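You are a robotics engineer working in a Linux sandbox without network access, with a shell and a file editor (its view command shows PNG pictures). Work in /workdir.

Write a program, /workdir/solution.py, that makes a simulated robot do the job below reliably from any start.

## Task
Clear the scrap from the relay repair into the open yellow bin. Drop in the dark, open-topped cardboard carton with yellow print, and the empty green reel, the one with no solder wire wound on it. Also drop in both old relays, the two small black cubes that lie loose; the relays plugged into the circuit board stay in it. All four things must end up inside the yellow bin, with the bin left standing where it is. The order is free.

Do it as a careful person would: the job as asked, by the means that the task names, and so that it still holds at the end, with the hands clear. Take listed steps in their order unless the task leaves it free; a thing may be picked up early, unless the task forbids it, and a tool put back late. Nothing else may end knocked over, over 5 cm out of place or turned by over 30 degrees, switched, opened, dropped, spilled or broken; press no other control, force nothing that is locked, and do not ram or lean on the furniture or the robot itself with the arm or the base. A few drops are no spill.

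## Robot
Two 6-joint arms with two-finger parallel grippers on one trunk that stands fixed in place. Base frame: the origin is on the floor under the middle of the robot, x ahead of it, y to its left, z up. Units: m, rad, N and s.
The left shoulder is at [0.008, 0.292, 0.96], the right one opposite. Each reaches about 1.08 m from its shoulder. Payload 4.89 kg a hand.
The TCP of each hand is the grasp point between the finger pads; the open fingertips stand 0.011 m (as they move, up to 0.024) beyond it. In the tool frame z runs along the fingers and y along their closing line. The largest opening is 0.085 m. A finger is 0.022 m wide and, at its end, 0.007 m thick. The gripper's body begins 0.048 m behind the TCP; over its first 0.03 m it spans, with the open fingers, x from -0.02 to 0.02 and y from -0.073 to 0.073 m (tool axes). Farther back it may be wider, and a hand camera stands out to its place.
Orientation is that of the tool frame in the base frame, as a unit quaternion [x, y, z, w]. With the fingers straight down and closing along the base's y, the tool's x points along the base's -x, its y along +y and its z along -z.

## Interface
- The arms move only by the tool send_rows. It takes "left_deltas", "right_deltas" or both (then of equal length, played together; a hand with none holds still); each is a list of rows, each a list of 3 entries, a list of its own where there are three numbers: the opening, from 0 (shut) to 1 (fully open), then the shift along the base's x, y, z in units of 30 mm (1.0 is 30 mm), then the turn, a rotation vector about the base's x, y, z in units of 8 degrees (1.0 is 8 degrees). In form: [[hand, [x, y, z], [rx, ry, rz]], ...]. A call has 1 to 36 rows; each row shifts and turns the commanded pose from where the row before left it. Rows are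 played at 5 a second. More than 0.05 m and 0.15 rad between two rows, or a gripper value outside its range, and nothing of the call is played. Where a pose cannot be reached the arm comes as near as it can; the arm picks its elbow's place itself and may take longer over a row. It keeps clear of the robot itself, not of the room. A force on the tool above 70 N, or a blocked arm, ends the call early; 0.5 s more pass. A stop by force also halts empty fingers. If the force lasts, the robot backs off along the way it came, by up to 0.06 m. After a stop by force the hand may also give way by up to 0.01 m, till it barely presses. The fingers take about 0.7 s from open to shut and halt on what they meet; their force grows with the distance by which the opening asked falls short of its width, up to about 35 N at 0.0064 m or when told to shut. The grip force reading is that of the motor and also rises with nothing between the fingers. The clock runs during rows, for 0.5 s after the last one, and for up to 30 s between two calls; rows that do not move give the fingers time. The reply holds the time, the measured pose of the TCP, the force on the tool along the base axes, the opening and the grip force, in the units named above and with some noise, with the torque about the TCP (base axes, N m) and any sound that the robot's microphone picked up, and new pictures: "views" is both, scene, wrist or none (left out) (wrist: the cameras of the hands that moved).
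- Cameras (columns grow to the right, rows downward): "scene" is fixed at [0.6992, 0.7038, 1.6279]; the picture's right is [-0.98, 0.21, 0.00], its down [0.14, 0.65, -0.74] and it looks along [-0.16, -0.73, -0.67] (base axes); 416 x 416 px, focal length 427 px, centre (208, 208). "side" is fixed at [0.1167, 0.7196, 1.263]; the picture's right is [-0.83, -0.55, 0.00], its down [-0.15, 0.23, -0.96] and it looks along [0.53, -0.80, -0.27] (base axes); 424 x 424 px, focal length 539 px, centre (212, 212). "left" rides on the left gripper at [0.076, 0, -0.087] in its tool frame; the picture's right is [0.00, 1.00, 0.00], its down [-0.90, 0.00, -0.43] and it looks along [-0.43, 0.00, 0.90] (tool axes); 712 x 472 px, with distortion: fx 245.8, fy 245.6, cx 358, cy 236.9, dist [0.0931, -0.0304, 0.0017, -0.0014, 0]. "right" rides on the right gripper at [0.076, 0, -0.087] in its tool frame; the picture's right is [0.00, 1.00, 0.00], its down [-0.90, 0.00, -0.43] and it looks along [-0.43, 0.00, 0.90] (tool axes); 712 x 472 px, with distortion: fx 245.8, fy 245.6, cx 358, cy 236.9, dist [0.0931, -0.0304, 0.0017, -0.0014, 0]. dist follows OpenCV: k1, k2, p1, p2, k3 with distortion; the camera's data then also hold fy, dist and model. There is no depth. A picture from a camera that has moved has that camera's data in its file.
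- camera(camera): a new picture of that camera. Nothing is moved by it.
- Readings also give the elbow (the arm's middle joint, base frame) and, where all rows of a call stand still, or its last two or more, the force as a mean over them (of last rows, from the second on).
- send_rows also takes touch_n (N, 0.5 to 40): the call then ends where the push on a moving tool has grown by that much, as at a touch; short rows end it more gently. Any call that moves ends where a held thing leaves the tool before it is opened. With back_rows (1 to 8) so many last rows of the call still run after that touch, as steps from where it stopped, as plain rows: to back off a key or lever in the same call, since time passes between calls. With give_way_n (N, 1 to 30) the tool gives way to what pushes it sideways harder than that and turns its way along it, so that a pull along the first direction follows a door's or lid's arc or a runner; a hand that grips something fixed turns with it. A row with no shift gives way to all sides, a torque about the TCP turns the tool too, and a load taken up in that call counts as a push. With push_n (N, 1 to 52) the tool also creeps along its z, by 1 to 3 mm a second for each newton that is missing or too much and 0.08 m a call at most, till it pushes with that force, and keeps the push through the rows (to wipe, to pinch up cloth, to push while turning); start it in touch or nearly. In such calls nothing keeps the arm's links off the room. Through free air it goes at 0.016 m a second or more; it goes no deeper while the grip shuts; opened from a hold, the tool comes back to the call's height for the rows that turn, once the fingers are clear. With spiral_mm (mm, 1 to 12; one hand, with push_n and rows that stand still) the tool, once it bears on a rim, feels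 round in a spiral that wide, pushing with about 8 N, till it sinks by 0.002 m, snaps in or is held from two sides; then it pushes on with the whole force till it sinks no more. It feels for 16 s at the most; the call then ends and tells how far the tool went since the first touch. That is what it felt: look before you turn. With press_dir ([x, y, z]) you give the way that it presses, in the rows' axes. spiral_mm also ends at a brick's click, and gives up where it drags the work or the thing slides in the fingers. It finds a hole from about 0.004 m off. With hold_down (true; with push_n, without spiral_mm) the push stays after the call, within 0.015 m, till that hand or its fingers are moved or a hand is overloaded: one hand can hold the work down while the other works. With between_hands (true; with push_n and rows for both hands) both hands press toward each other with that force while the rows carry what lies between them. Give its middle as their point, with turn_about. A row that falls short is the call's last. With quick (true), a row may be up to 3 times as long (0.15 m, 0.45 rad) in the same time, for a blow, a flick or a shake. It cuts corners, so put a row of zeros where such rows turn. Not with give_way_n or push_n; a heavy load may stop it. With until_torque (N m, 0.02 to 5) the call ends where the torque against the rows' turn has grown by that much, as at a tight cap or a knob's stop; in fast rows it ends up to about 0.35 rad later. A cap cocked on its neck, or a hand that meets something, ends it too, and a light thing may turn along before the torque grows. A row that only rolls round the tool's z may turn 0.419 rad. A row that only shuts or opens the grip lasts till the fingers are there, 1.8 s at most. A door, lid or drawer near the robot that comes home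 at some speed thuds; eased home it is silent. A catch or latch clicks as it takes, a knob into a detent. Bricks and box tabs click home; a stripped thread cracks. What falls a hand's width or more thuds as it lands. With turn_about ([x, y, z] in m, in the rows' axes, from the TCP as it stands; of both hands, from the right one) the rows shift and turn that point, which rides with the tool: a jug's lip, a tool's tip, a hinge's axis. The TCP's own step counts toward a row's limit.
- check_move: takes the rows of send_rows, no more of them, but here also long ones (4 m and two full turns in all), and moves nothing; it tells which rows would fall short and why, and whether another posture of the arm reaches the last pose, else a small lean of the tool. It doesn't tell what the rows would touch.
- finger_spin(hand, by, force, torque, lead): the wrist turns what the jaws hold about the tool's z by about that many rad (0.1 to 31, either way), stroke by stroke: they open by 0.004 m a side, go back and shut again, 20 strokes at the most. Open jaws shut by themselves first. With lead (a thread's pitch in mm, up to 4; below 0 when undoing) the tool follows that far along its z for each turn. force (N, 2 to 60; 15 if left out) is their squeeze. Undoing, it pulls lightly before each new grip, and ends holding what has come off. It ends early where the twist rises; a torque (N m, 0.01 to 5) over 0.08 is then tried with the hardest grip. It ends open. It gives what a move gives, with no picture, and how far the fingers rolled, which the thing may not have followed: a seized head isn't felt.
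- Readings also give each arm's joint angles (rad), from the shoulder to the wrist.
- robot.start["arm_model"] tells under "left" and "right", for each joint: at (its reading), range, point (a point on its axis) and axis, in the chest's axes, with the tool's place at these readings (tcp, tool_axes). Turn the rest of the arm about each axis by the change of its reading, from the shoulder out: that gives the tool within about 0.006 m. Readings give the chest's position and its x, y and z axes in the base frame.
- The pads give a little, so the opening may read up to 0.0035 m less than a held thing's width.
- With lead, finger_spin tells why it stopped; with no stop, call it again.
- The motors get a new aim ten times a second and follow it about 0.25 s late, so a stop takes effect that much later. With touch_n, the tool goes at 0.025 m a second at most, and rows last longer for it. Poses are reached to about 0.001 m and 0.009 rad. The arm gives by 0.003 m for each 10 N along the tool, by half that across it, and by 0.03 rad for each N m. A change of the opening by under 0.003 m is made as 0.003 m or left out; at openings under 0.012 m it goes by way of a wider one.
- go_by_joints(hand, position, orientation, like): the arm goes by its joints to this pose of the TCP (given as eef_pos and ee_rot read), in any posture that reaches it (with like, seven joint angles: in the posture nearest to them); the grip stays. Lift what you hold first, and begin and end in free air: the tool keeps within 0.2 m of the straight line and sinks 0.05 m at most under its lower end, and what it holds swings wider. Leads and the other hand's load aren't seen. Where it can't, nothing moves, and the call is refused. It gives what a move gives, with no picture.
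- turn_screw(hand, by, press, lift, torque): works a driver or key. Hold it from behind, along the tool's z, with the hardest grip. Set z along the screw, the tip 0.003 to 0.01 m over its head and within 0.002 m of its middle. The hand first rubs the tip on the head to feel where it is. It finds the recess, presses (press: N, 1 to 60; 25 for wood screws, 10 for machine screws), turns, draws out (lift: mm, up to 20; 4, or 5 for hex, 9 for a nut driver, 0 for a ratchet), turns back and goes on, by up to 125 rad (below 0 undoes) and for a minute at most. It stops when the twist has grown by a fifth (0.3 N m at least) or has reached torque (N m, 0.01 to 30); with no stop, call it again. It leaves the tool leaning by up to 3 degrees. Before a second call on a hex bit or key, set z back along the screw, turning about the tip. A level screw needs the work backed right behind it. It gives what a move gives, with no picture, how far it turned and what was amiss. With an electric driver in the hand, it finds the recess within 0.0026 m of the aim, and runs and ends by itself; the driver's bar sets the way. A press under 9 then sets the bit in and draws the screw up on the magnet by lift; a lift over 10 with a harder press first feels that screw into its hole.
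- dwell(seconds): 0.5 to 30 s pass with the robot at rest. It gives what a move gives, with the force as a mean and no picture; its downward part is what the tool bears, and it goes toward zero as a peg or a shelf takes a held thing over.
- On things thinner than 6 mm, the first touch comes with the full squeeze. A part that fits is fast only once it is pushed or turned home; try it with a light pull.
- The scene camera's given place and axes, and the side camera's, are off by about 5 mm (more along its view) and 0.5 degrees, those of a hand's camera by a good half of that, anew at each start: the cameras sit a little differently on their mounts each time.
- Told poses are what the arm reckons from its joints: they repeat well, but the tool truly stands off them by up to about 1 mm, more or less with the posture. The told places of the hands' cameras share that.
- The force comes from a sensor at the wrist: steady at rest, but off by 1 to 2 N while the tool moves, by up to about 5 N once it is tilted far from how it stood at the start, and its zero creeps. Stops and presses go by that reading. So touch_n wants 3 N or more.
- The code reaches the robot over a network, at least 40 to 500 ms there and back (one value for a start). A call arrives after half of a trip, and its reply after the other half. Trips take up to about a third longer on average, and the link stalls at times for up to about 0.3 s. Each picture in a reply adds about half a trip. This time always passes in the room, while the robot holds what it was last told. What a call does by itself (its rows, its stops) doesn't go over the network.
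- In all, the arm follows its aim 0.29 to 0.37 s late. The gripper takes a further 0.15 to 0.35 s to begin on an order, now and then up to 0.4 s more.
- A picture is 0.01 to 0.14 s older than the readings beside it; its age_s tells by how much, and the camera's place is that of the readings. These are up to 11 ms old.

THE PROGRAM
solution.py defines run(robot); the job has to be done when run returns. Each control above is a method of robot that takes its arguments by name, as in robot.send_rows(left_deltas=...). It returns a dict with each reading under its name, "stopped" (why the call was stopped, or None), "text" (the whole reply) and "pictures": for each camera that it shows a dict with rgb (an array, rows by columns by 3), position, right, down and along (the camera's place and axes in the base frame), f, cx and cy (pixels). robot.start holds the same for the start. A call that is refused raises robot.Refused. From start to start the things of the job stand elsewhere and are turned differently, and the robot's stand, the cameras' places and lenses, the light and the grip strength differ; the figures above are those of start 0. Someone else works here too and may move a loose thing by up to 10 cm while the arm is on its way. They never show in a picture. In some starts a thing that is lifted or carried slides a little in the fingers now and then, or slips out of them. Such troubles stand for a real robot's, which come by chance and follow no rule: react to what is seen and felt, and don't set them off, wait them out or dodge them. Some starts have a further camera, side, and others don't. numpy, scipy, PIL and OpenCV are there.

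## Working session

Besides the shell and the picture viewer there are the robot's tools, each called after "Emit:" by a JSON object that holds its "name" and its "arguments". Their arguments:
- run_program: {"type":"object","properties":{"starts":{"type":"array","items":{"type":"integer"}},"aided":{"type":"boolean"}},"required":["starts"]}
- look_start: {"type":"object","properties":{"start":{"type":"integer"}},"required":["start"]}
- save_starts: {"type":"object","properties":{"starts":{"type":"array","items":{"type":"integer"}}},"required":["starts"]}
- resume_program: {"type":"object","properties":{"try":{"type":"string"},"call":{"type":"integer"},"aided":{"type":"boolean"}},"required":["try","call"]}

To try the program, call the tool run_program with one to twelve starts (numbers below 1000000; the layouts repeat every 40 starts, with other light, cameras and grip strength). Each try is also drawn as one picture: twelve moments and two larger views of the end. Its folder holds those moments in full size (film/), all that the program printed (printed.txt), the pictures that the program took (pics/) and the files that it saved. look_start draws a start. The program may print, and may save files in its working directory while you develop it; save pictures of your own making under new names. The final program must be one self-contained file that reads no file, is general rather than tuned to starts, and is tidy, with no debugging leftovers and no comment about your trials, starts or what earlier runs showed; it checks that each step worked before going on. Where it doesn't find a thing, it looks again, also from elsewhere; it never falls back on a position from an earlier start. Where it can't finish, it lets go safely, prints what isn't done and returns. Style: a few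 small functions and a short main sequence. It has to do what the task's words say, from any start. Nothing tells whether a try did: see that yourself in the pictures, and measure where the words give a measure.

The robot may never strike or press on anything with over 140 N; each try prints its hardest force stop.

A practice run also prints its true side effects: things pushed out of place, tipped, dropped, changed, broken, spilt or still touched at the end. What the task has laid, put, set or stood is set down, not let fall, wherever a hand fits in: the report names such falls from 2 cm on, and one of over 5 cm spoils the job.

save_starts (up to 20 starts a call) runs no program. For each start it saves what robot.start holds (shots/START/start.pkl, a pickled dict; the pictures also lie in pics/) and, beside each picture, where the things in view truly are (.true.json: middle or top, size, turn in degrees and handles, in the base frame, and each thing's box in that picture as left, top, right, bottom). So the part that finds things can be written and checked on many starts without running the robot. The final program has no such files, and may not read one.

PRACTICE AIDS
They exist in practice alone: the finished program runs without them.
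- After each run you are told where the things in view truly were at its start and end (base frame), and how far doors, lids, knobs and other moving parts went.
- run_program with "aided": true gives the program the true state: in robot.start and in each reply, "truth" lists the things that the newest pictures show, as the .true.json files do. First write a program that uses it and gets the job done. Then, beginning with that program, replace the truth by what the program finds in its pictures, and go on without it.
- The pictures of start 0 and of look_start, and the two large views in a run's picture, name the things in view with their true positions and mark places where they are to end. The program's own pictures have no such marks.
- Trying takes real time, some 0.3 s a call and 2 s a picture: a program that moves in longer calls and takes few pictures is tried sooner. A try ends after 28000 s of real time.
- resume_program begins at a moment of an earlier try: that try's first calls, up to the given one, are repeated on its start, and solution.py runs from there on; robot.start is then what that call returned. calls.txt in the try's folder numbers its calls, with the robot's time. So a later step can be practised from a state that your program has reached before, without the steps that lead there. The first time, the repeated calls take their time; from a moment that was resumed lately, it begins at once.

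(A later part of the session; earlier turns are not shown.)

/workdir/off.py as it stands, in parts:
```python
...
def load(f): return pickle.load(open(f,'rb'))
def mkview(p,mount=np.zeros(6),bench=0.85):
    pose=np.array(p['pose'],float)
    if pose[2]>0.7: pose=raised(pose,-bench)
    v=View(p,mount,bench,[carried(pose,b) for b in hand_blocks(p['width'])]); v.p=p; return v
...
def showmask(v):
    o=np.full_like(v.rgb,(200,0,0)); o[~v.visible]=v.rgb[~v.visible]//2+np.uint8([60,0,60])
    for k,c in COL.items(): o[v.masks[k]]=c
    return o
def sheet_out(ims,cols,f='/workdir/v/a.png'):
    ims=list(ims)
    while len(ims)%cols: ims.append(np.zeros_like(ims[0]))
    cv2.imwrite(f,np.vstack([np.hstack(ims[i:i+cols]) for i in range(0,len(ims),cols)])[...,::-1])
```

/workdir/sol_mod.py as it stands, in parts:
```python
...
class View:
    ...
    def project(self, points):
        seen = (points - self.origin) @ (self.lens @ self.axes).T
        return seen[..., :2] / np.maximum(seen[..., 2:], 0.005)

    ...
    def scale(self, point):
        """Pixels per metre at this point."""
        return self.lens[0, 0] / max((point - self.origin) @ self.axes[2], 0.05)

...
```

```bash
cd /workdir && ls && cat s0_head.py s1_shapes.py
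```

```text
base_dev.py
calib.pkl
cam.py
mont.py
mt.py
off.py
p_dev1.py
p_dev2.py
p_dev3.py
p_dev4.py
p_motion.py
p_rec.py
pics
runs
s0_head.py
s1_shapes.py
s2_vision.py
s3_calib.py
shots
sn.py
sol_mod.py
solution.py
start0
summ.py
t.py
v
"""Clears the scrap of a relay repair (two relays, an empty reel, a carton) into the yellow bin.

Heights count from the bench top, which is measured at the outset. A pose is the array
(x, y, z, yaw, lean x, lean y) of the TCP; the lean is the way the fingers point off the vertical.
"""
import itertools
from dataclasses import dataclass, replace

import cv2
import numpy as np
from scipy.optimize import least_squares
from scipy.spatial.transform import Rotation

DOWN = Rotation.from_quat([0, 1, 0, 0])
FULL_OPENING = 0.085
TRAVEL_HEIGHT = 0.185
MAT_TOP = 0.003
BIN_FLOOR = 0.006


class Setback(Exception):
    """A step did not work out."""


# ---------------------------------------------------------------- geometry

def wrap(angle):
    return (angle + np.pi) % (2 * np.pi) - np.pi


def direction(angle):
    return np.stack([np.cos(angle), np.sin(angle)], -1)


def distance(a, b):
    return np.linalg.norm(a[..., :2] - b[..., :2], axis=-1)


def grid(*axes):
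    return np.array(list(itertools.product(*axes)), float)


def spin(angle):
    return Rotation.from_rotvec(np.multiply.outer(angle, [0, 0, 1.0]))


def tip_over(lean):
    return Rotation.from_rotvec(lean @ np.array([[0, -1.0, 0], [1.0, 0, 0]]))


def attitude(pose):
    return tip_over(pose[..., 4:]) * spin(pose[..., 3]) * DOWN


def raised(pose, by):
    return pose + np.multiply.outer(by, [0, 0, 1.0, 0, 0, 0])


def carried(poses, points):
    """Tool-frame points in the bench frame, for one pose or for many."""
    return points @ np.swapaxes(attitude(poses).as_matrix(), -1, -2) + poses[..., None, :3]


def disc(radius):
    return cv2.getStructuringElement(cv2.MORPH_ELLIPSE, (2 * int(radius) + 1,) * 2)


def grown(mask, radius):
    return cv2.dilate(mask.astype(np.uint8), disc(radius)) > 0


def opened(mask, radius):
    return cv2.morphologyEx(mask.astype(np.uint8), cv2.MORPH_OPEN, disc(radius)) > 0


def paint(canvas, points, value=1):
    """Fills the convex hull of the points."""
    hull = cv2.convexHull(np.rint(np.clip(points, -4000, 4000) * 16).astype(np.int32))
    cv2.fillConvexPoly(canvas, hull, value, shift=4)
    return canvas


# ---------------------------------------------------------------- shapes of the things and of the hand

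def slice_at(z, half_x, half_y):
    return grid([-half_x, half_x], [-half_y, half_y], [z])


def cylinder(radius, bottom, top):
    return np.array([[*radius * direction(a), z] for a in np.arange(16) * np.pi / 8 for z in (bottom, top)])


def tipped(parts, axis, angle):
    """The same parts, turned over and resting on the ground with their middle above the origin."""
    parts = [Rotation.from_euler(axis, angle).apply(part) for part in parts]
    low, high = np.vstack(parts).min(0), np.vstack(parts).max(0)
    return [part - [*(low + high)[:2] / 2, low[2]] for part in parts]


@dataclass(frozen=True, eq=False)
class Kind:
    name: str
    colour: str
    size: float    # roughly, across
    period: float  # the turn after which it looks the same
    rests: dict    # for each way it may lie, its convex parts


BIN_PARTS = [grid([-0.093, 0.091], [-0.058, 0.058], [0, 0.052]),  # the low wall is at +x
             grid([-0.093, 0.091], [0.052, 0.058], [0, 0.1]),
             grid([-0.093, 0.091], [-0.058, -0.052], [0, 0.1]),
             grid([-0.093, -0.083], [-0.058, 0.058], [0, 0.1])]
CARTON_PARTS = [np.vstack([slice_at(0, 0.052, 0.032), slice_at(0.014, 0.0555, 0.0355), slice_at(0.052, 0.046, 0.0275)])]
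REEL_PARTS = [cylinder(0.0205, 0, 0.0025), cylinder(0.0205, 0.0215, 0.024), cylinder(0.011, 0, 0.024)]

BIN = Kind("bin", "yellow", 0.15, 2 * np.pi, {"upright": BIN_PARTS})
CARTON = Kind("carton", "dark", 0.09, 2 * np.pi, {
    "upright": CARTON_PARTS, "upside down": tipped(CARTON_PARTS, "x", np.pi),
    "on its side": tipped(CARTON_PARTS, "x", 1.78), "on its end": tipped(CARTON_PARTS, "y", 1.82)})
REEL = Kind("reel", "green", 0.041, np.pi, {"upright": REEL_PARTS, "on its rim": tipped(REEL_PARTS, "x", np.pi / 2)})
RELAY = Kind("relay", "dark", 0.018, np.pi, {"on its side": [grid([-0.0083, 0.0083], [-0.0067, 0.0067], [0, 0.0165])],
                                            "flat": [grid([-0.0083, 0.0083], [-0.0083, 0.0083], [0, 0.0145])]})


@dataclass(eq=False)
class Thing:
    kind: Kind
    rest: str
    place: np.ndarray  # x, y, yaw
    ground: float = 0.0
    match: float = 0.0

    def placed(self, points):
        c, s = np.cos(self.place[2]), np.sin(self.place[2])
        return points @ np.array([[c, s, 0], [-s, c, 0], [0, 0, 1]]) + [*self.place[:2], self.ground]

    def local(self, points):
        c, s = np.cos(self.place[2]), np.sin(self.place[2])
        return (points[..., :2] - self.place[:2]) @ np.array([[c, -s], [s, c]])

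    @property
    def parts(self):
        return [self.placed(part) for part in self.kind.rests[self.rest]]

    @property
    def middle(self):
        return np.r_[self.place[:2], (self.ground + np.vstack(self.parts)[:, 2].max()) / 2]


def fingertip(opening):
    """How far the fingertips stand beyond the TCP."""
    return np.sqrt(0.0575**2 - (opening / 2 - 0.0057) ** 2) - 0.033


def sheet(corner, a, b, step=0.005):
    u, v = (np.linspace(0, 1, int(np.linalg.norm(edge) / step) + 2) for edge in (a, b))
    return corner + grid(u, v) @ np.array([a, b])


def hand_points(opening):
    """Points on the underside of the fingers, palm, wrist and camera, in the tool frame."""
    y, z = opening / 2, fingertip(opening)
    outline = [(0.011, y, z), (0.011, y + 0.007, z), (0.011, y + 0.008, z - 0.02), (0.014, y + 0.017, z - 0.034),
               (0.016, y + 0.032, z - 0.047), (0.016, 0.064 + y / 6, -0.06 - y / 2)]
    finger = np.vstack([sheet((-x, y0, z0), (2 * x, 0, 0), (0, y1 - y0, z1 - z0))
                        for (_, y0, z0), (x, y1, z1) in zip(outline, outline[1:])])
    palm = sheet((-0.02, -0.035, -0.048), (0.04, 0, 0), (0, 0.07, 0), 0.008)
    wrist = sheet((-0.04, -0.04, -0.085), (0.08, 0, 0), (0, 0.08, 0), 0.01)
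    camera = sheet((0.053, -0.025, -0.098), (0.046, 0, 0.022), (0, 0.05, 0), 0.009)
    return np.vstack([finger, finger * [1, -1, 1], palm, wrist, camera])


def hand_blocks(opening):
    """Convex blocks that cover what the hand's own camera sees of it, in the tool frame."""
    y, z = opening / 2, fingertip(opening)
    pad = np.vstack([grid([-0.011, 0.011], [y, y + 0.008], [z]), grid([-0.014, 0.014], [y, y + 0.02], [z - 0.03])])
    links = np.vstack([grid([-0.02, 0.02], [y, y + 0.018], [z - 0.03]), grid([-0.02, 0.02], [y + 0.034], [z - 0.047]),
                       grid([-0.02, 0.02], [0.005, 0.076], [-0.085])])
    palm = grid([-0.03, 0.03], [-0.04, 0.04], [-0.055, -0.09])
    return [pad, links, palm, pad * [1, -1, 1], links * [1, -1, 1]]
```

```bash
cd /workdir && cat s2_vision.py s3_calib.py off.py
```

```text
# ---------------------------------------------------------------- seeing

def colour_masks(rgb, visible):
    """Sorts the pixels by their colour relative to the bare bench around them."""
    image = cv2.GaussianBlur(rgb.astype(np.float32), (0, 0), 0.6) + 2
    lowest = image.min(2)
    white = np.median(image[visible & (lowest >= np.percentile(lowest[visible], 80))], axis=0)
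    image /= white
    value, tint = image.max(2), np.ptp(image, axis=2) / image.max(2)
    pale = (visible & (tint < 0.12) & (value > 0.68)).astype(np.float32)
    light = [cv2.blur(cv2.blur(layer, (61, 61)), (61, 61)) for layer in (value * pale, pale)]
    image /= ((light[0] + 0.02) / (light[1] + 0.02))[..., None]
    red, green, blue = image.transpose(2, 0, 1)
    value = image.max(2)
    masks = {"bench": (tint < 0.16) & (value > 0.62),
             "mat": (blue - red > 0.3) & (blue > 1.15 * green),
             "yellow": (green > 1.55 * blue) & (green - blue > 0.13) & (red > green) & (red < 1.45 * green),
             "green": (green > 1.2 * red) & (green > 1.2 * blue) & (green - red > 0.04)}
    masks["dark"] = ~np.any(list(masks.values()), axis=0) & (red < 1.8 * green + 0.1)
    return {name: mask & visible for name, mask in masks.items()}


class View:
    """One undistorted picture of a hand's camera."""

    def __init__(self, picture, mount, bench, blocks):
        self.lens = np.array([[picture["f"], 0, picture["cx"]], [0, picture.get("fy", picture["f"]), picture["cy"]], [0, 0, 1]])
        distortion = np.array(picture.get("dist", np.zeros(5)), float)
        self.rgb = cv2.undistort(picture["rgb"], self.lens, distortion)
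        axes = np.array([picture["right"], picture["down"], picture["along"]])
        self.origin = picture["position"] + mount[:3] @ axes - [0, 0, bench]
        self.axes = Rotation.from_rotvec(mount[3:]).as_matrix().T @ axes
        framed = cv2.undistort(np.full(self.rgb.shape[:2], 255, np.uint8), self.lens, distortion) == 255
        self.visible = framed & ~grown(self.silhouette(blocks), 5)
        self.masks = colour_masks(self.rgb, self.visible)

    def project(self, points):
        seen = (points - self.origin) @ (self.lens @ self.axes).T
        return seen[..., :2] / np.maximum(seen[..., 2:], 0.005)

    def ray(self, pixels):
        return (np.asarray(pixels) - self.lens[:2, 2]) / np.diag(self.lens)[:2] @ self.axes[:2] + self.axes[2]

    def on_plane(self, pixel, height):
        ray = self.ray(pixel)
        return self.origin + ray * (height - self.origin[2]) / min(ray[2], -1e-3)

    def scale(self, point):
        """Pixels per metre at this point."""
        return self.lens[0, 0] / max((point - self.origin) @ self.axes[2], 0.05)

    def silhouette(self, parts):
        canvas = np.zeros(self.rgb.shape[:2], np.uint8)
        for part in parts:
            paint(canvas, self.project(part))
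        return canvas > 0


def matched_rays(views):
    """For features that two views share: the views' numbers, the rays in the cameras' own axes, and if they lie on bare bench."""
    sift, features = cv2.SIFT_create(contrastThreshold=0.015), []
    for view in views:
        spots, codes = sift.detectAndCompute(cv2.cvtColor(view.rgb, cv2.COLOR_RGB2GRAY), (~grown(~view.visible, 4)).astype(np.uint8))
        pixels = np.array([spot.pt for spot in spots]) - 0.25
        bare = cv2.blur(view.masks["bench"].astype(np.float32), (25, 25))[tuple(pixels.astype(int).T[::-1])] > 0.85
        features.append((view.ray(pixels) @ view.axes.T, bare, codes))
    found = [((i, j), (a[0][best.queryIdx], b[0][best.trainIdx]), a[1][best.queryIdx])
             for (i, a), (j, b) in itertools.combinations(enumerate(features), 2)
             for best, second in cv2.BFMatcher().knnMatch(a[2], b[2], k=2) if best.distance < 0.75 * second.distance]
    return map(np.array, zip(*found))


def calibrate(views, cameras):
    """From overlapping views: how each hand's camera sits off its told place, and the height of the bench."""
    pairs, rays, bare = matched_rays(views)
    axes, origins = np.array([view.axes for view in views]), np.array([view.origin for view in views])
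    spread = np.array([0.003] * 3 + [0.005] * 3)

    def meet(errors):
        mounts = (errors.reshape(2, 6) * spread)[cameras]
        starts = (origins + np.einsum("vi,vij->vj", mounts[:, :3], axes))[pairs]
        ways = np.einsum("pki,pkij->pkj", rays, (Rotation.from_rotvec(-mounts[:, 3:]).as_matrix() @ axes)[pairs])
        ways /= np.linalg.norm(ways, axis=2, keepdims=True)
        normal, base = np.cross(ways[:, 0], ways[:, 1]), starts[:, 1] - starts[:, 0]
        sine = np.linalg.norm(normal, axis=1) + 1e-9
        depth = (np.cross(base, ways[:, 1]) * normal).sum(1) / sine**2
        miss = (base * normal).sum(1) / sine / np.maximum(depth, 0.1) * views[0].lens[0, 0]
        return miss, (depth > 0.1) & (depth < 1.2) & (sine > 0.15), starts[:, 0, 2] + ways[:, 0, 2] * depth

    miss, usable, _ = meet(np.zeros(12))
    usable &= np.abs(miss) < 12
    errors = least_squares(lambda e: np.r_[meet(e)[0][usable], e / 2], np.zeros(12), loss="soft_l1", f_scale=0.5).x
    miss, usable, heights = meet(errors)
    heights = heights[usable & bare & (np.abs(miss) < 1)]
    level = heights[(np.abs(heights - heights[:, None]) < 0.004).sum(1).argmax()]
    return errors.reshape(2, 6) * spread, float(np.median(heights[np.abs(heights - level) < 0.005]))
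import glob, pickle, sys, time, importlib
import numpy as np, cv2
src=''.join(open(f).read() for f in sorted(glob.glob('/workdir/s[0-9]_*.py')))
open('/workdir/sol_mod.py','w').write(src)
from sol_mod import *
import sol_mod as S
np.set_printoptions(precision=3,suppress=True,linewidth=160)
def load(f): return pickle.load(open(f,'rb'))
def mkview(p,mount=np.zeros(6),bench=0.85):
    pose=np.array(p['pose'],float)
    if pose[2]>0.7: pose=raised(pose,-bench)
    v=View(p,mount,bench,[carried(pose,b) for b in hand_blocks(p['width'])]); v.p=p; return v
COL=dict(bench=(255,255,255),mat=(60,140,255),yellow=(255,220,0),green=(0,200,0),dark=(0,0,0))
def showmask(v):
    o=np.full_like(v.rgb,(200,0,0)); o[~v.visible]=v.rgb[~v.visible]//2+np.uint8([60,0,60])
    for k,c in COL.items(): o[v.masks[k]]=c
    return o
def sheet_out(ims,cols,f='/workdir/v/a.png'):
    ims=list(ims)
    while len(ims)%cols: ims.append(np.zeros_like(ims[0]))
    cv2.imwrite(f,np.vstack([np.hstack(ims[i:i+cols]) for i in range(0,len(ims),cols)])[...,::-1])
```

```bash
cd /workdir && cat p_motion.py p_rec.py && cat solution.py | sed -n '/^def run/,$p' | head -150
```

```text
import itertools
from dataclasses import dataclass

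import cv2
import numpy as np
from scipy.spatial.transform import Rotation

BENCH = 0.85
TRAVEL = BENCH + 0.185
FULL_OPENING = 0.085
DOWN = Rotation.from_quat([0, 1, 0, 0])


class Setback(Exception):
    """A step did not work out."""


def wrap(angle):
    return (angle + np.pi) % (2 * np.pi) - np.pi


def direction(angle):
    return np.stack([np.cos(angle), np.sin(angle)], -1)


def spin(angle):
    return Rotation.from_rotvec(np.multiply.outer(angle, [0, 0, 1.0]))


def tip_over(lean):
    return Rotation.from_rotvec(lean @ np.array([[0, -1.0, 0], [1.0, 0, 0]]))


def attitude(pose):
    return tip_over(pose[..., 4:]) * spin(pose[..., 3]) * DOWN


def raised(pose, by):
    return pose + np.array([0, 0, by, 0, 0, 0])


def carried(poses, points):
    """Tool-frame points in the base frame, for one pose or for many."""
    return points @ np.swapaxes(attitude(poses).as_matrix(), -1, -2) + poses[..., None, :3]


def fingertip(opening):
    return np.sqrt(0.0575**2 - (opening / 2 - 0.0057) ** 2) - 0.033


def slab(corner, a, b, step=0.005):
    u, v = (np.linspace(0, 1, int(np.linalg.norm(e) / step) + 2) for e in (a, b))
    return (np.add(corner, np.multiply.outer(u, a)[:, None]) + np.multiply.outer(v, b)).reshape(-1, 3)


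def hand_points(opening):
    y, z = opening / 2, fingertip(opening)
    outline = [(0.011, y, z), (0.011, y + 0.007, z), (0.011, y + 0.008, z - 0.02), (0.014, y + 0.017, z - 0.034),
               (0.016, y + 0.032, z - 0.047), (0.016, 0.064 + y / 6, -0.06 - y / 2)]
    finger = np.vstack([slab((-x, y0, z0), (2 * x, 0, 0), (0, y1 - y0, z1 - z0))
                        for (_, y0, z0), (x, y1, z1) in zip(outline, outline[1:])])
    palm = slab((-0.02, -0.035, -0.048), (0.04, 0, 0), (0, 0.07, 0), 0.007)
    wrist = slab((-0.04, -0.04, -0.085), (0.08, 0, 0), (0, 0.08, 0), 0.008)
    camera = slab((0.053, -0.025, -0.098), (0.046, 0, 0.022), (0, 0.05, 0), 0.008)
    return np.vstack([finger, finger * [1, -1, 1], palm, wrist, camera])


class Arm:
    def __init__(self, robot, side):
        self.robot, self.side, self.reading, self.opening = robot, side, robot.start, FULL_OPENING
        model = robot.start["arm_model"][side]
        joints, normal = np.array(model["point"]), np.array(model["axis"][1])
        flat = joints - np.outer(joints @ normal, normal)
        self.base = joints[0] + robot.start["chest position"]
        self.offset = (joints[6] - joints[0]) @ normal
        self.length = np.linalg.norm(flat[3] - flat[1]) + np.linalg.norm(flat[4] - flat[3])
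        self.wrist = np.linalg.norm((joints[6] - joints[5]) @ np.array(model["axis"][5]))
        self.tool = np.linalg.norm(np.cross(model["tcp"] - joints[5], model["axis"][5]))

    def heading(self, point):
        rel = point[..., :2] - self.base[:2]
        return np.arctan2(rel[..., 1], rel[..., 0]) - np.arcsin(self.offset / np.linalg.norm(rel, axis=-1))

    def reaches(self, poses):
        along = attitude(poses).apply([0, 0, 1])
        centre = poses[..., :3] - self.tool * along
        heading = self.heading(centre)
        normal = spin(heading).apply([0, 1, 0])
        link = np.cross(along, normal)
        link /= np.linalg.norm(link, axis=-1, keepdims=True)
        stretch = np.linalg.norm(centre - self.wrist * link - self.offset * normal - self.base, axis=-1)
        return (stretch < self.length - 0.015) & (np.abs(poses[..., 3] - heading) < 2.75)

    def pose_at(self, point, yaw, lean=(0, 0)):
        """The pose at this point, leaning outward as much more as the arm's length demands."""
        outward = np.outer(np.linspace(0, 0.7, 15), direction(self.heading(np.asarray(point))))
        poses = np.c_[np.tile([*point, yaw], (len(outward), 1)), outward + lean]
        good = self.reaches(poses)
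        return poses[good.argmax()] if good.any() else None

    @property
    def pose(self):
        position = np.array(self.reading[f"{self.side}_eef_pos"])
        turn = Rotation.from_quat(self.reading[f"{self.side}_ee_rot"])
        along = turn.apply([0, 0, 1])
        lean = along[:2] / np.sinc(np.arccos(min(1.0, -along[2])) / np.pi)
        yaw = (tip_over(lean).inv() * turn * DOWN.inv()).as_rotvec()[2]
        heading = self.heading(position)
        return np.r_[position, heading + wrap(yaw - heading), lean]

    @property
    def width(self):
        return self.reading[f"{self.side}_width"]

    def send(self, rows, **options):
        self.reading = self.robot.send_rows(**{f"{self.side}_deltas": rows}, views="none", **options)
        return self.reading["stopped"]

    def move(self, goal, step=0.035, **options):
        start = self.pose
        count = int(max(np.linalg.norm(goal[:3] - start[:3]) / step,
                        (abs(goal[3] - start[3]) + np.linalg.norm(goal[4:] - start[4:])) / 0.13)) + 1
        path = np.linspace(start, goal, count + 1)
        turns = (attitude(path[1:]) * attitude(path[:-1]).inv()).as_rotvec() / np.radians(8)
        rows = [[self.opening / FULL_OPENING, shift.tolist(), turn.tolist()]
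                for shift, turn in zip(np.diff(path[:, :3], axis=0) / 0.03, turns)]
        for first in range(0, count, 36):
            stopped = self.send(rows[first:first + 36], **options)
            if stopped:
                return stopped
        return None

    def go(self, goal, step=0.035):
        stopped = self.move(goal, step)
        if stopped or np.linalg.norm(self.pose[:3] - goal[:3]) > 0.01:
            raise Setback(f"the {self.side} arm did not arrive: {stopped}")

    def travel(self, goal):
        """Up to the travelling height, across, and down."""
        for pose in (self.pose, goal):
            if pose[2] < TRAVEL - 0.005:
                self.go(self.pose_at([*pose[:2], TRAVEL], pose[3], pose[4:]))
        self.go(goal)

    def grip(self, opening):
        self.opening = float(np.clip(opening, 0, FULL_OPENING))
        self.send([[self.opening / FULL_OPENING, [0, 0, 0], [0, 0, 0]]] * 3)

    def park(self):
        self.travel(np.array([0.42, 1.1 * self.base[1], BENCH + 0.33, 0, 0, 0]))
import pickle
class Rec:
    def __init__(s,robot): s.r=robot; s.n=0; s.truth=robot.start.get('truth',[])
    def snap(s,arm,tag,cam=None):
        cam=cam or arm.side
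        o=s.r.camera(camera=cam); p=dict(o['pictures'][cam]); 
        known={}
        if o.get('truth') is not None:
            names={t['name'] for t in o['truth']}
            s.truth=[t for t in s.truth if t['name'] not in names]+list(o['truth'])
        p['truth']=[t for t in s.truth if t['name'] in('old relay','empty reel','box of wood screws','scrap parts bin')]; p['cam']=cam
        p['pose']=arm.pose; p['width']=arm.width; p['tag']=tag
        pickle.dump(p,open(f'snap_{s.n:03d}_{cam}_{tag}.pkl','wb')); s.n+=1
    def get(s,n): return [t for t in s.truth if t['name']==n]
def rep(a,tag):
    r=a.reading; print(tag,a.side,np.round(a.pose,4),'w',a.width,'g',r[a.side+'_grasp_force'],'F',r[a.side+'_ft_force'],'T',r[a.side+'_wrist_torque'],r['stopped'],r['time_s'],[l for l in r['text'].split('\n') if not l.startswith(('left','right','chest','time'))])
def run(robot):
    rec=Rec(robot); L,R=Arm(robot,'left'),Arm(robot,'right')
    for a in(L,R): a.go(np.array([0.42,1.25*a.base[1],1.18,0,0,0]))
    for a,s in((R,-1),(L,1)):
        for x,y,z,yaw,lean in [(0.58,0.42,1.21,0,0),(0.72,0.38,1.18,0.6,0),(0.68,0.24,1.16,-0.9,0),(0.76,0.08,1.10,0,0.3),(0.68,0.12,1.17,0.4,-0.3)]:
            a.go(a.pose_at([x,s*y,z],s*yaw,(lean,0))); rec.snap(a,'survey')
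        if a is R:
            for dy in(0.5,-0.5):
                c=np.array(rec.get('box of wood screws')[0]['centre'])
                a.travel(a.pose_at([c[0],c[1],BENCH+0.17],a.heading(c)+dy)); rec.snap(a,'carton')
            a.go(np.array([0.42,1.25*a.base[1],1.18,0,0,0]))
    a=L
    for name,tag,h,dys in(('empty reel','reel',0.15,(0.5,-0.5)),('old relay','relay',0.10,(0.9,0.1))):
        for dy in dys:
            c=np.array(rec.get(name)[0]['centre']); yaw=a.heading(c)+dy
            p=a.pose_at([c[0],c[1],BENCH+h],yaw)
            (a.travel if dy==dys[0] else a.go)(p); rec.snap(a,tag)
    a.grip(0.032)
    for k in range(2):
        c=np.array(min(rec.get('old relay'),key=lambda t:t['centre'][0])['centre']); a.go(a.pose_at([c[0]-0.005,c[1],BENCH+0.08],-0.09))
    rec.snap(a,'relayhover')
    b=rec.get('scrap parts bin')[0]
    a.travel(a.pose_at([*(np.array(b['centre'][:2])+[0.03,0]),BENCH+0.2],0)); rec.snap(a,'bin')
    a.go(a.pose_at([0.3,0.5,1.2],0)); rec.snap(a,'end','scene')
```

```bash
cd /workdir && cat t.py summ.py sn.py mt.py && python summ.py 2>/dev/null | head -50; ls runs; ls runs/007_start41
```

```text
from off import *
for d in ['runs/007_start99','runs/007_start49']:
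    for f in sorted(glob.glob(d+'/snap*survey.pkl')):
        p=load(f); pose=np.array(p['pose']); R=attitude(pose)
        A=np.array([p['right'],p['down'],p['along']])
        print(f[-22:],1000*R.inv().apply(p['position']-pose[:3]),1000*R.inv().apply(A[2]),p['age_s'])
import pickle, json, glob, numpy as np
for i in range(40):
    s=pickle.load(open(f'shots/{i}/start.pkl','rb'))
    th={}
    for f in glob.glob(f'shots/{i}/pics/*.true.json'):
        for t in json.load(open(f))['things']:
            th[(t['name'],tuple(t.get('centre',[])))]=t
    d={}
    for k in sorted(th):
        t=th[k]
        d.setdefault(t['name'],[]).append((*t.get('centre',[0,0,0])[:2],t.get('yaw')))
    print(i,'side' in s['pictures'],s['chest position'][2],'B',d.pop('scrap parts bin',0),'C',d.pop('box of wood screws',0),'R',d.pop('empty reel',0),'r',d.pop('old relay',0),list(d))
import sys, cv2, numpy as np, pickle
out,cols,sc=sys.argv[1],int(sys.argv[2]),float(sys.argv[3])
ims=[]
for f in sys.argv[4:]:
    im=pickle.load(open(f,'rb'))['rgb'][...,::-1]; c=np.zeros((472,712,3),np.uint8)
    c[:im.shape[0],:im.shape[1]]=im[:472,:712]
    c=cv2.resize(c,None,fx=sc,fy=sc,interpolation=cv2.INTER_AREA if sc<1 else cv2.INTER_CUBIC)
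    cv2.putText(c,'/'.join(f.split('/')[-2:]).replace('snap_','').replace('.pkl',''),(4,14),0,0.45,(0,0,255),1); ims.append(c)
while len(ims)%cols: ims.append(np.zeros_like(ims[0]))
cv2.imwrite(out,np.vstack([np.hstack(ims[i:i+cols]) for i in range(0,len(ims),cols)]))
import sys, cv2, numpy as np
# usage: mt.py out cols scale files...
out,cols,sc=sys.argv[1],int(sys.argv[2]),float(sys.argv[3])
ims=[]
for f in sys.argv[4:]:
    im=cv2.imread(f); c=np.zeros((472,712,3),np.uint8)
    if im.shape[0]>472 or im.shape[1]>712:
        k=min(472/im.shape[0],712/im.shape[1]); im=cv2.resize(im,None,fx=k,fy=k,interpolation=cv2.INTER_AREA)
    c[:im.shape[0],:im.shape[1]]=im[:472,:712]
    c=cv2.resize(c,None,fx=sc,fy=sc,interpolation=cv2.INTER_AREA if sc<1 else cv2.INTER_CUBIC)
    cv2.putText(c,'/'.join(f.split('/')[-3:]).replace('pics/',''),(4,14),0,0.45,(0,255,255),1); ims.append(c)
while len(ims)%cols: ims.append(np.zeros_like(ims[0]))
cv2.imwrite(out,np.vstack([np.hstack(ims[i:i+cols]) for i in range(0,len(ims),cols)]))
0 True 0.9599 B [(0.625, 0.296, 122.0)] C [(0.701, -0.47, 173.0)] R [(0.742, -0.186, -34.0)] r [(0.844, -0.004, 15.0), (0.866, -0.002, -135.0)] []
1 True 0.96 B [(0.534, 0.304, -160.0)] C [(0.511, -0.206, -56.0)] R [(0.553, 0.059, -66.0)] r [(0.794, -0.054, 15.0), (0.816, -0.052, -135.0)] ['red test clip']
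2 True 0.9602 B [(0.579, 0.319, -178.0)] C [(0.557, -0.334, -4.0)] R [(0.571, -0.141, 0.0)] r [(0.794, -0.004, 15.0), (0.816, -0.002, -135.0)] ['red test clip']
3 True 0.96 B [(0.657, 0.18, 2.0)] C [(0.769, -0.402, -82.0)] R [(0.769, 0.177, -173.0)] r [(0.894, 0.046, 15.0), (0.916, 0.048, -135.0)] []
4 True 0.9599 B [(0.527, 0.211, -75.0)] C [(0.589, -0.174, -109.0)] R [(0.688, -0.205, 145.0)] r [(0.794, -0.054, 15.0), (0.816, -0.052, -135.0)] ['old toothbrush', 'red meter lead', 'red test clip', 'relay tester', 'test key', 'twin-core board lead']
5 True 0.9598 B [(0.645, 0.126, 131.0)] C [(0.568, -0.334, 67.0)] R [(0.594, -0.068, 52.0)] r [(0.844, -0.004, 15.0), (0.866, -0.002, -135.0)] ['new relay']
6 True 0.9601 B [(0.641, 0.404, -73.0)] C [(0.76, -0.008, -174.0)] R [(0.692, 0.154, -111.0)] r [(0.894, 0.047, 15.0), (0.916, 0.049, -135.0)] []
7 True 0.9601 B [(0.671, 0.267, -13.0)] C [(0.561, -0.298, 30.0)] R [(0.737, 0.067, -74.0)] r [(0.844, -0.054, 15.0), (0.866, -0.052, -135.0)] ['new relay', 'red test clip']
8 True 0.9599 B [(0.673, 0.135, 176.0)] C [(0.712, -0.212, 36.0)] R [(0.744, -0.014, -136.0)] r [(0.894, -0.054, 15.0), (0.916, -0.052, -135.0)] []
9 True 0.9601 B [(0.587, 0.444, 86.0)] C [(0.572, -0.234, -118.0)] R [(0.494, -0.009, -123.0)] r [(0.794, 0.047, 15.0), (0.816, 0.049, -135.0)] []
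10 True 0.96 B [(0.67, 0.314, 32.0)] C [(0.554, -0.324, 128.0)] R [(0.717, 0.053, 159.0)] r [(0.844, -0.003, 15.0), (0.866, -0.001, -135.0)] ['new relay', 'red test clip']
11 True 0.96 B [(0.705, 0.177, 179.0)] C [(0.612, -0.42, -173.0)] R [(0.697, -0.04, -46.0)] r [(0.844, -0.004, 15.0), (0.866, -0.002, -135.0)] ['red test clip']
12 True 0.96 B [(0.662, 0.261, 1.0)] C [(0.681, -0.303, -1.0)] R [(0.503, 0.089, -87.0)] r [(0.794, -0.004, 15.0), (0.816, -0.002, -135.0)] ['new relay', 'red test clip']
13 True 0.9601 B [(0.57, 0.376, 141.0)] C [(0.598, -0.372, -86.0)] R [(0.572, 0.16, -79.0)] r [(0.794, 0.046, 15.0), (0.816, 0.048, -135.0)] ['control board', 'cover flap', 'flux brush', 'iron cord', 'lacquer brush', 'new relay', 'small solder reel']
14 True 0.9601 B [(0.648, 0.31, -10.0)] C [(0.583, -0.024, 49.0)] R [(0.583, 0.161, -55.0)] r [(0.794, 0.046, 15.0), (0.816, 0.048, -135.0)] ['flux brush', 'iron cord', 'lacquer brush', 'new relay', 'pliers']
15 True 0.9599 B [(0.691, 0.225, 168.0)] C [(0.611, -0.317, 65.0)] R [(0.682, 0.062, 19.0)] r [(0.844, -0.003, 15.0), (0.866, -0.001, -135.0)] []
16 True 0.9599 B [(0.637, 0.082, -17.0)] C [(0.501, -0.286, 10.0)] R [(0.695, -0.232, 99.0)] r [(0.794, -0.054, 15.0), (0.816, -0.052, -135.0)] []
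17 True 0.96 B [(0.538, 0.173, 103.0)] C [(0.501, -0.144, 155.0)] R [(0.674, -0.233, -82.0)] r [(0.794, -0.004, 15.0), (0.816, -0.002, -135.0)] ['control board', 'new relay']
18 True 0.9599 B [(0.623, 0.389, -162.0)] C [(0.567, -0.111, 66.0)] R [(0.752, -0.117, -157.0)] r [(0.844, 0.047, 15.0), (0.866, 0.049, -135.0)] []
19 True 0.9602 B [(0.555, 0.149, 149.0)] C [(0.656, -0.145, -84.0)] R [(0.473, -0.119, -96.0)] r [(0.794, -0.004, 15.0), (0.816, -0.002, -135.0)] ['red test clip']
20 True 0.9602 B [(0.6, 0.144, -63.0)] C [(0.66, -0.146, -108.0)] R [(0.567, -0.071, 146.0)] r [(0.844, -0.004, 15.0), (0.866, -0.002, -135.0)] ['new relay']
21 True 0.96 B [(0.595, 0.165, 5.0)] C [(0.614, -0.266, 27.0)] R [(0.639, -0.096, -38.0)] r [(0.794, -0.004, 15.0), (0.816, -0.002, -135.0)] []
22 True 0.9601 B [(0.627, 0.264, -112.0)] C [(0.663, -0.191, -104.0)] R [(0.76, -0.16, -3.0)] r [(0.894, 0.046, 15.0), (0.916, 0.048, -135.0)] []
23 True 0.96 B [(0.73, 0.277, 91.0)] C [(0.636, -0.236, 84.0)] R [(0.764, -0.017, 155.0)] r [(0.894, -0.003, 15.0), (0.916, -0.001, -135.0)] []
24 True 0.9599 B [(0.626, 0.272, 123.0)] C [(0.631, -0.383, 87.0)] R [(0.584, 0.065, -57.0)] r [(0.844, -0.004, 15.0), (0.866, -0.002, -135.0)] ['red meter lead', 'red test clip', 'test key']
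25 True 0.96 B [(0.683, 0.364, -106.0)] C [(0.619, -0.37, -17.0)] R [(0.72, -0.055, 114.0)] r [(0.894, -0.004, 15.0), (0.916, -0.002, -135.0)] []
26 True 0.9601 B [(0.563, 0.395, 20.0)] C [(0.635, -0.372, 12.0)] R [(0.532, 0.185, 48.0)] r [(0.844, 0.046, 15.0), (0.866, 0.048, -135.0)] []
27 True 0.9601 B [(0.592, 0.216, -54.0)] C [(0.705, -0.218, 55.0)] R [(0.525, -0.185, 143.0)] r [(0.844, -0.004, 15.0), (0.866, -0.002, -135.0)] []
28 True 0.96 B [(0.588, 0.262, -74.0)] C [(0.63, -0.442, -80.0)] R [(0.655, -0.054, 133.0)] r [(0.844, -0.004, 15.0), (0.866, -0.002, -135.0)] ['new relay']
29 True 0.96 B [(0.587, 0.408, -178.0)] C [(0.583, -0.291, -150.0)] R [(0.579, -0.08, 92.0)] r [(0.844, 0.047, 15.0), (0.866, 0.049, -135.0)] []
30 True 0.9598 B [(0.662, 0.41, 97.0)] C [(0.661, -0.163, -120.0)] R [(0.537, -0.199, 132.0)] r [(0.844, -0.004, 15.0), (0.866, -0.002, -135.0)] []
31 True 0.9599 B [(0.619, 0.245, -40.0)] C [(0.583, -0.204, 119.0)] R [(0.68, 0.001, 70.0)] r [(0.844, -0.004, 15.0), (0.866, -0.002, -135.0)] []
32 True 0.96 B [(0.561, 0.378, -156.0)] C [(0.524, -0.457, 122.0)] R [(0.547, -0.108, 67.0)] r [(0.794, -0.004, 15.0), (0.816, -0.002, -135.0)] []
33 True 0.9599 B [(0.673, 0.35, -77.0)] C [(0.735, -0.042, -88.0)] R [(0.531, -0.165, -87.0)] r [(0.844, 0.046, 15.0), (0.866, 0.048, -135.0)] []
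34 True 0.9599 B [(0.699, 0.199, -4.0)] C [(0.706, -0.241, 11.0)] R [(0.604, -0.261, -119.0)] r [(0.894, -0.054, 15.0), (0.916, -0.052, -135.0)] []
35 True 0.9599 B [(0.687, 0.143, 98.0)] C [(0.641, -0.291, -105.0)] R [(0.719, 0.03, -41.0)] r [(0.894, -0.004, 15.0), (0.916, -0.002, -135.0)] []
36 True 0.9601 B [(0.667, 0.239, -106.0)] C [(0.632, -0.445, -129.0)] R [(0.714, -0.19, 73.0)] r [(0.844, -0.003, 15.0), (0.866, -0.001, -135.0)] ['control board', 'flux brush', 'lacquer brush', 'new relay']
37 True 0.96 B [(0.661, 0.335, 94.0)] C [(0.599, -0.185, 84.0)] R [(0.659, 0.131, 69.0)] r [(0.894, 0.047, 15.0), (0.916, 0.049, -135.0)] []
38 True 0.9601 B [(0.57, 0.145, 74.0)] C [(0.635, -0.503, -158.0)] R [(0.652, -0.142, 48.0)] r [(0.794, -0.053, 15.0), (0.816, -0.051, -135.0)] ['red meter lead', 'red test clip', 'test key']
39 True 0.9599 B [(0.66, 0.17, -37.0)] C [(0.656, -0.122, 19.0)] R [(0.536, 0.01, -85.0)] r [(0.844, -0.004, 15.0), (0.866, -0.002, -135.0)] ['red test clip']
003_start0
004_start0
004_start3
004_start8
005_start0
005_start15
005_start2
005_start8
006_start0
006_start10
006_start25
006_start29
007_start114
007_start41
007_start44
007_start46
007_start49
007_start56
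007_start62
007_start73
007_start78
007_start99
calls.txt
film
film.png
pics
printed.txt
snap_000_right_survey.pkl
snap_001_right_survey.pkl
snap_002_right_survey.pkl
snap_003_right_survey.pkl
snap_004_right_survey.pkl
snap_005_right_carton.pkl
snap_006_right_carton.pkl
snap_007_left_survey.pkl
snap_008_left_survey.pkl
snap_009_left_survey.pkl
snap_010_left_survey.pkl
snap_011_left_survey.pkl
snap_012_left_reel.pkl
snap_013_left_reel.pkl
snap_014_left_relay.pkl
snap_015_left_relay.pkl
snap_016_left_relayhover.pkl
snap_017_left_bin.pkl
snap_018_scene_end.pkl
solution.py
```

View /workdir/start0/pics/000_scene.png

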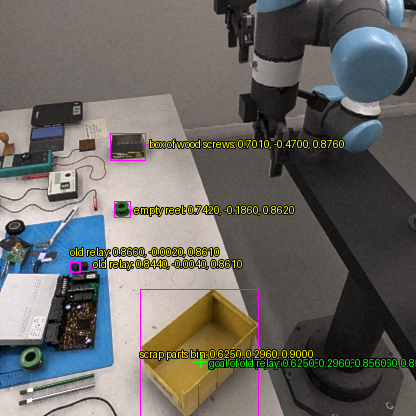

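```bash
cd /workdir && python sn.py v/a.png 3 0.62 $(ls runs/007_start41/snap_0{00,01,02,03,04,05,07,08,09,10,11,12,14,15,16}*) && cat runs/007_start41/calls.txt | head -20
```

```text
1 3.2 s send_rows
2 5.8 s send_rows
3 7.8 s send_rows
4 8.0 s camera
5 9.9 s send_rows
6 10.1 s camera
7 13.5 s send_rows
8 13.6 s camera
9 16.7 s send_rows
10 16.8 s camera
11 19.5 s send_rows
12 19.7 s camera
13 22.9 s send_rows
14 23.9 s send_rows
15 24.1 s camera
16 25.2 s send_rows
17 27.6 s send_rows
18 28.7 s send_rows
19 28.9 s camera
20 32.0 s send_rows
```

View /workdir/v/a.png

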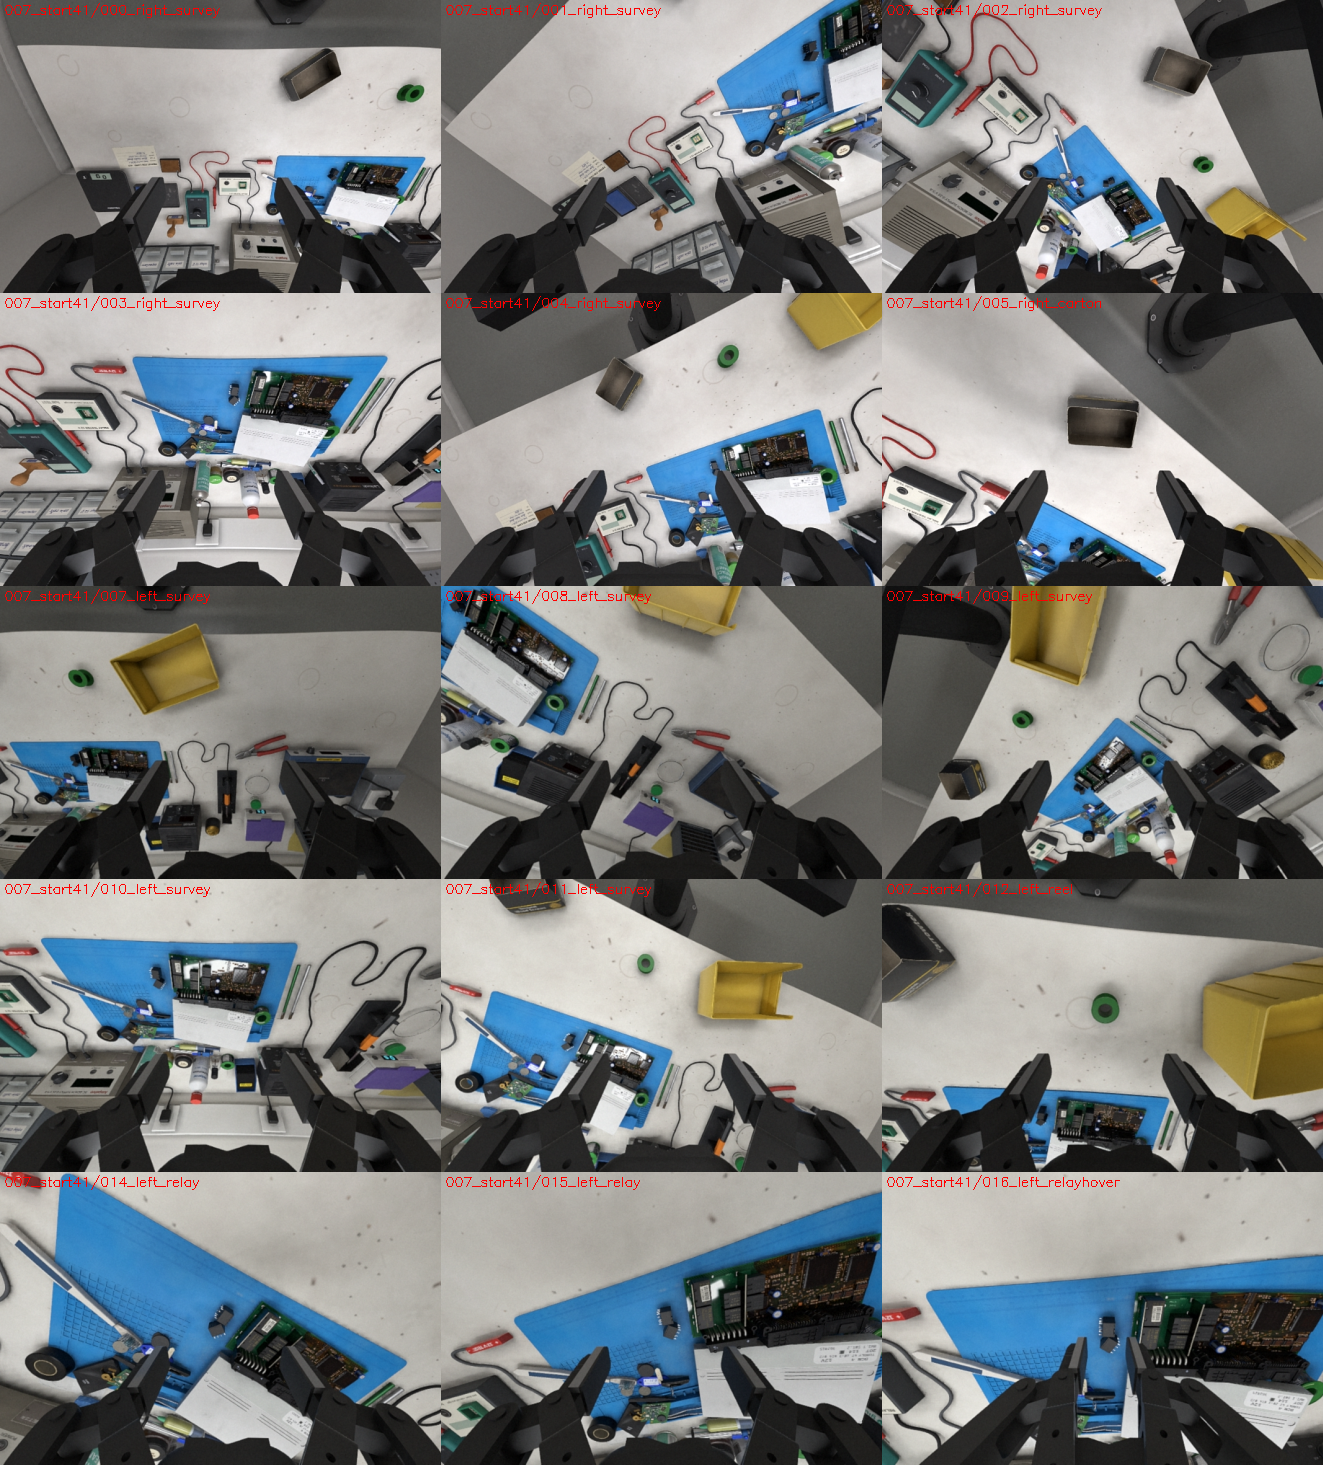

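```bash
cd /workdir && cat > t.py <<'E'
from off import *
cal=load('calib.pkl')
ims=[]
for d in sorted(glob.glob('runs/007*')):
    m,b=cal[d]
    for pat,name,r in(('005_right_carton','box of wood screws',0.1),('012_left_reel','empty reel',0.05),('015_left_relay','old relay',0.05)):
        p=load(glob.glob(d+f'/snap_{pat}*')[0]); v=mkview(p,m[int(p['cam']=='right')],b)
        c=np.array([t for t in p['truth'] if t['name']==name][0]['centre'])-[0,0,b]
        u=v.project(c); R=r*v.scale(c); z=70/R
        W=np.array([[z,0,70-z*u[0]],[0,z,70-z*u[1]]])
        ims+= [cv2.warpAffine(v.rgb,W,(140,140)),cv2.warpAffine(showmask(v),W,(140,140),flags=0)]
sheet_out(ims,12)
E
python t.py
```

```text
(no output)
```

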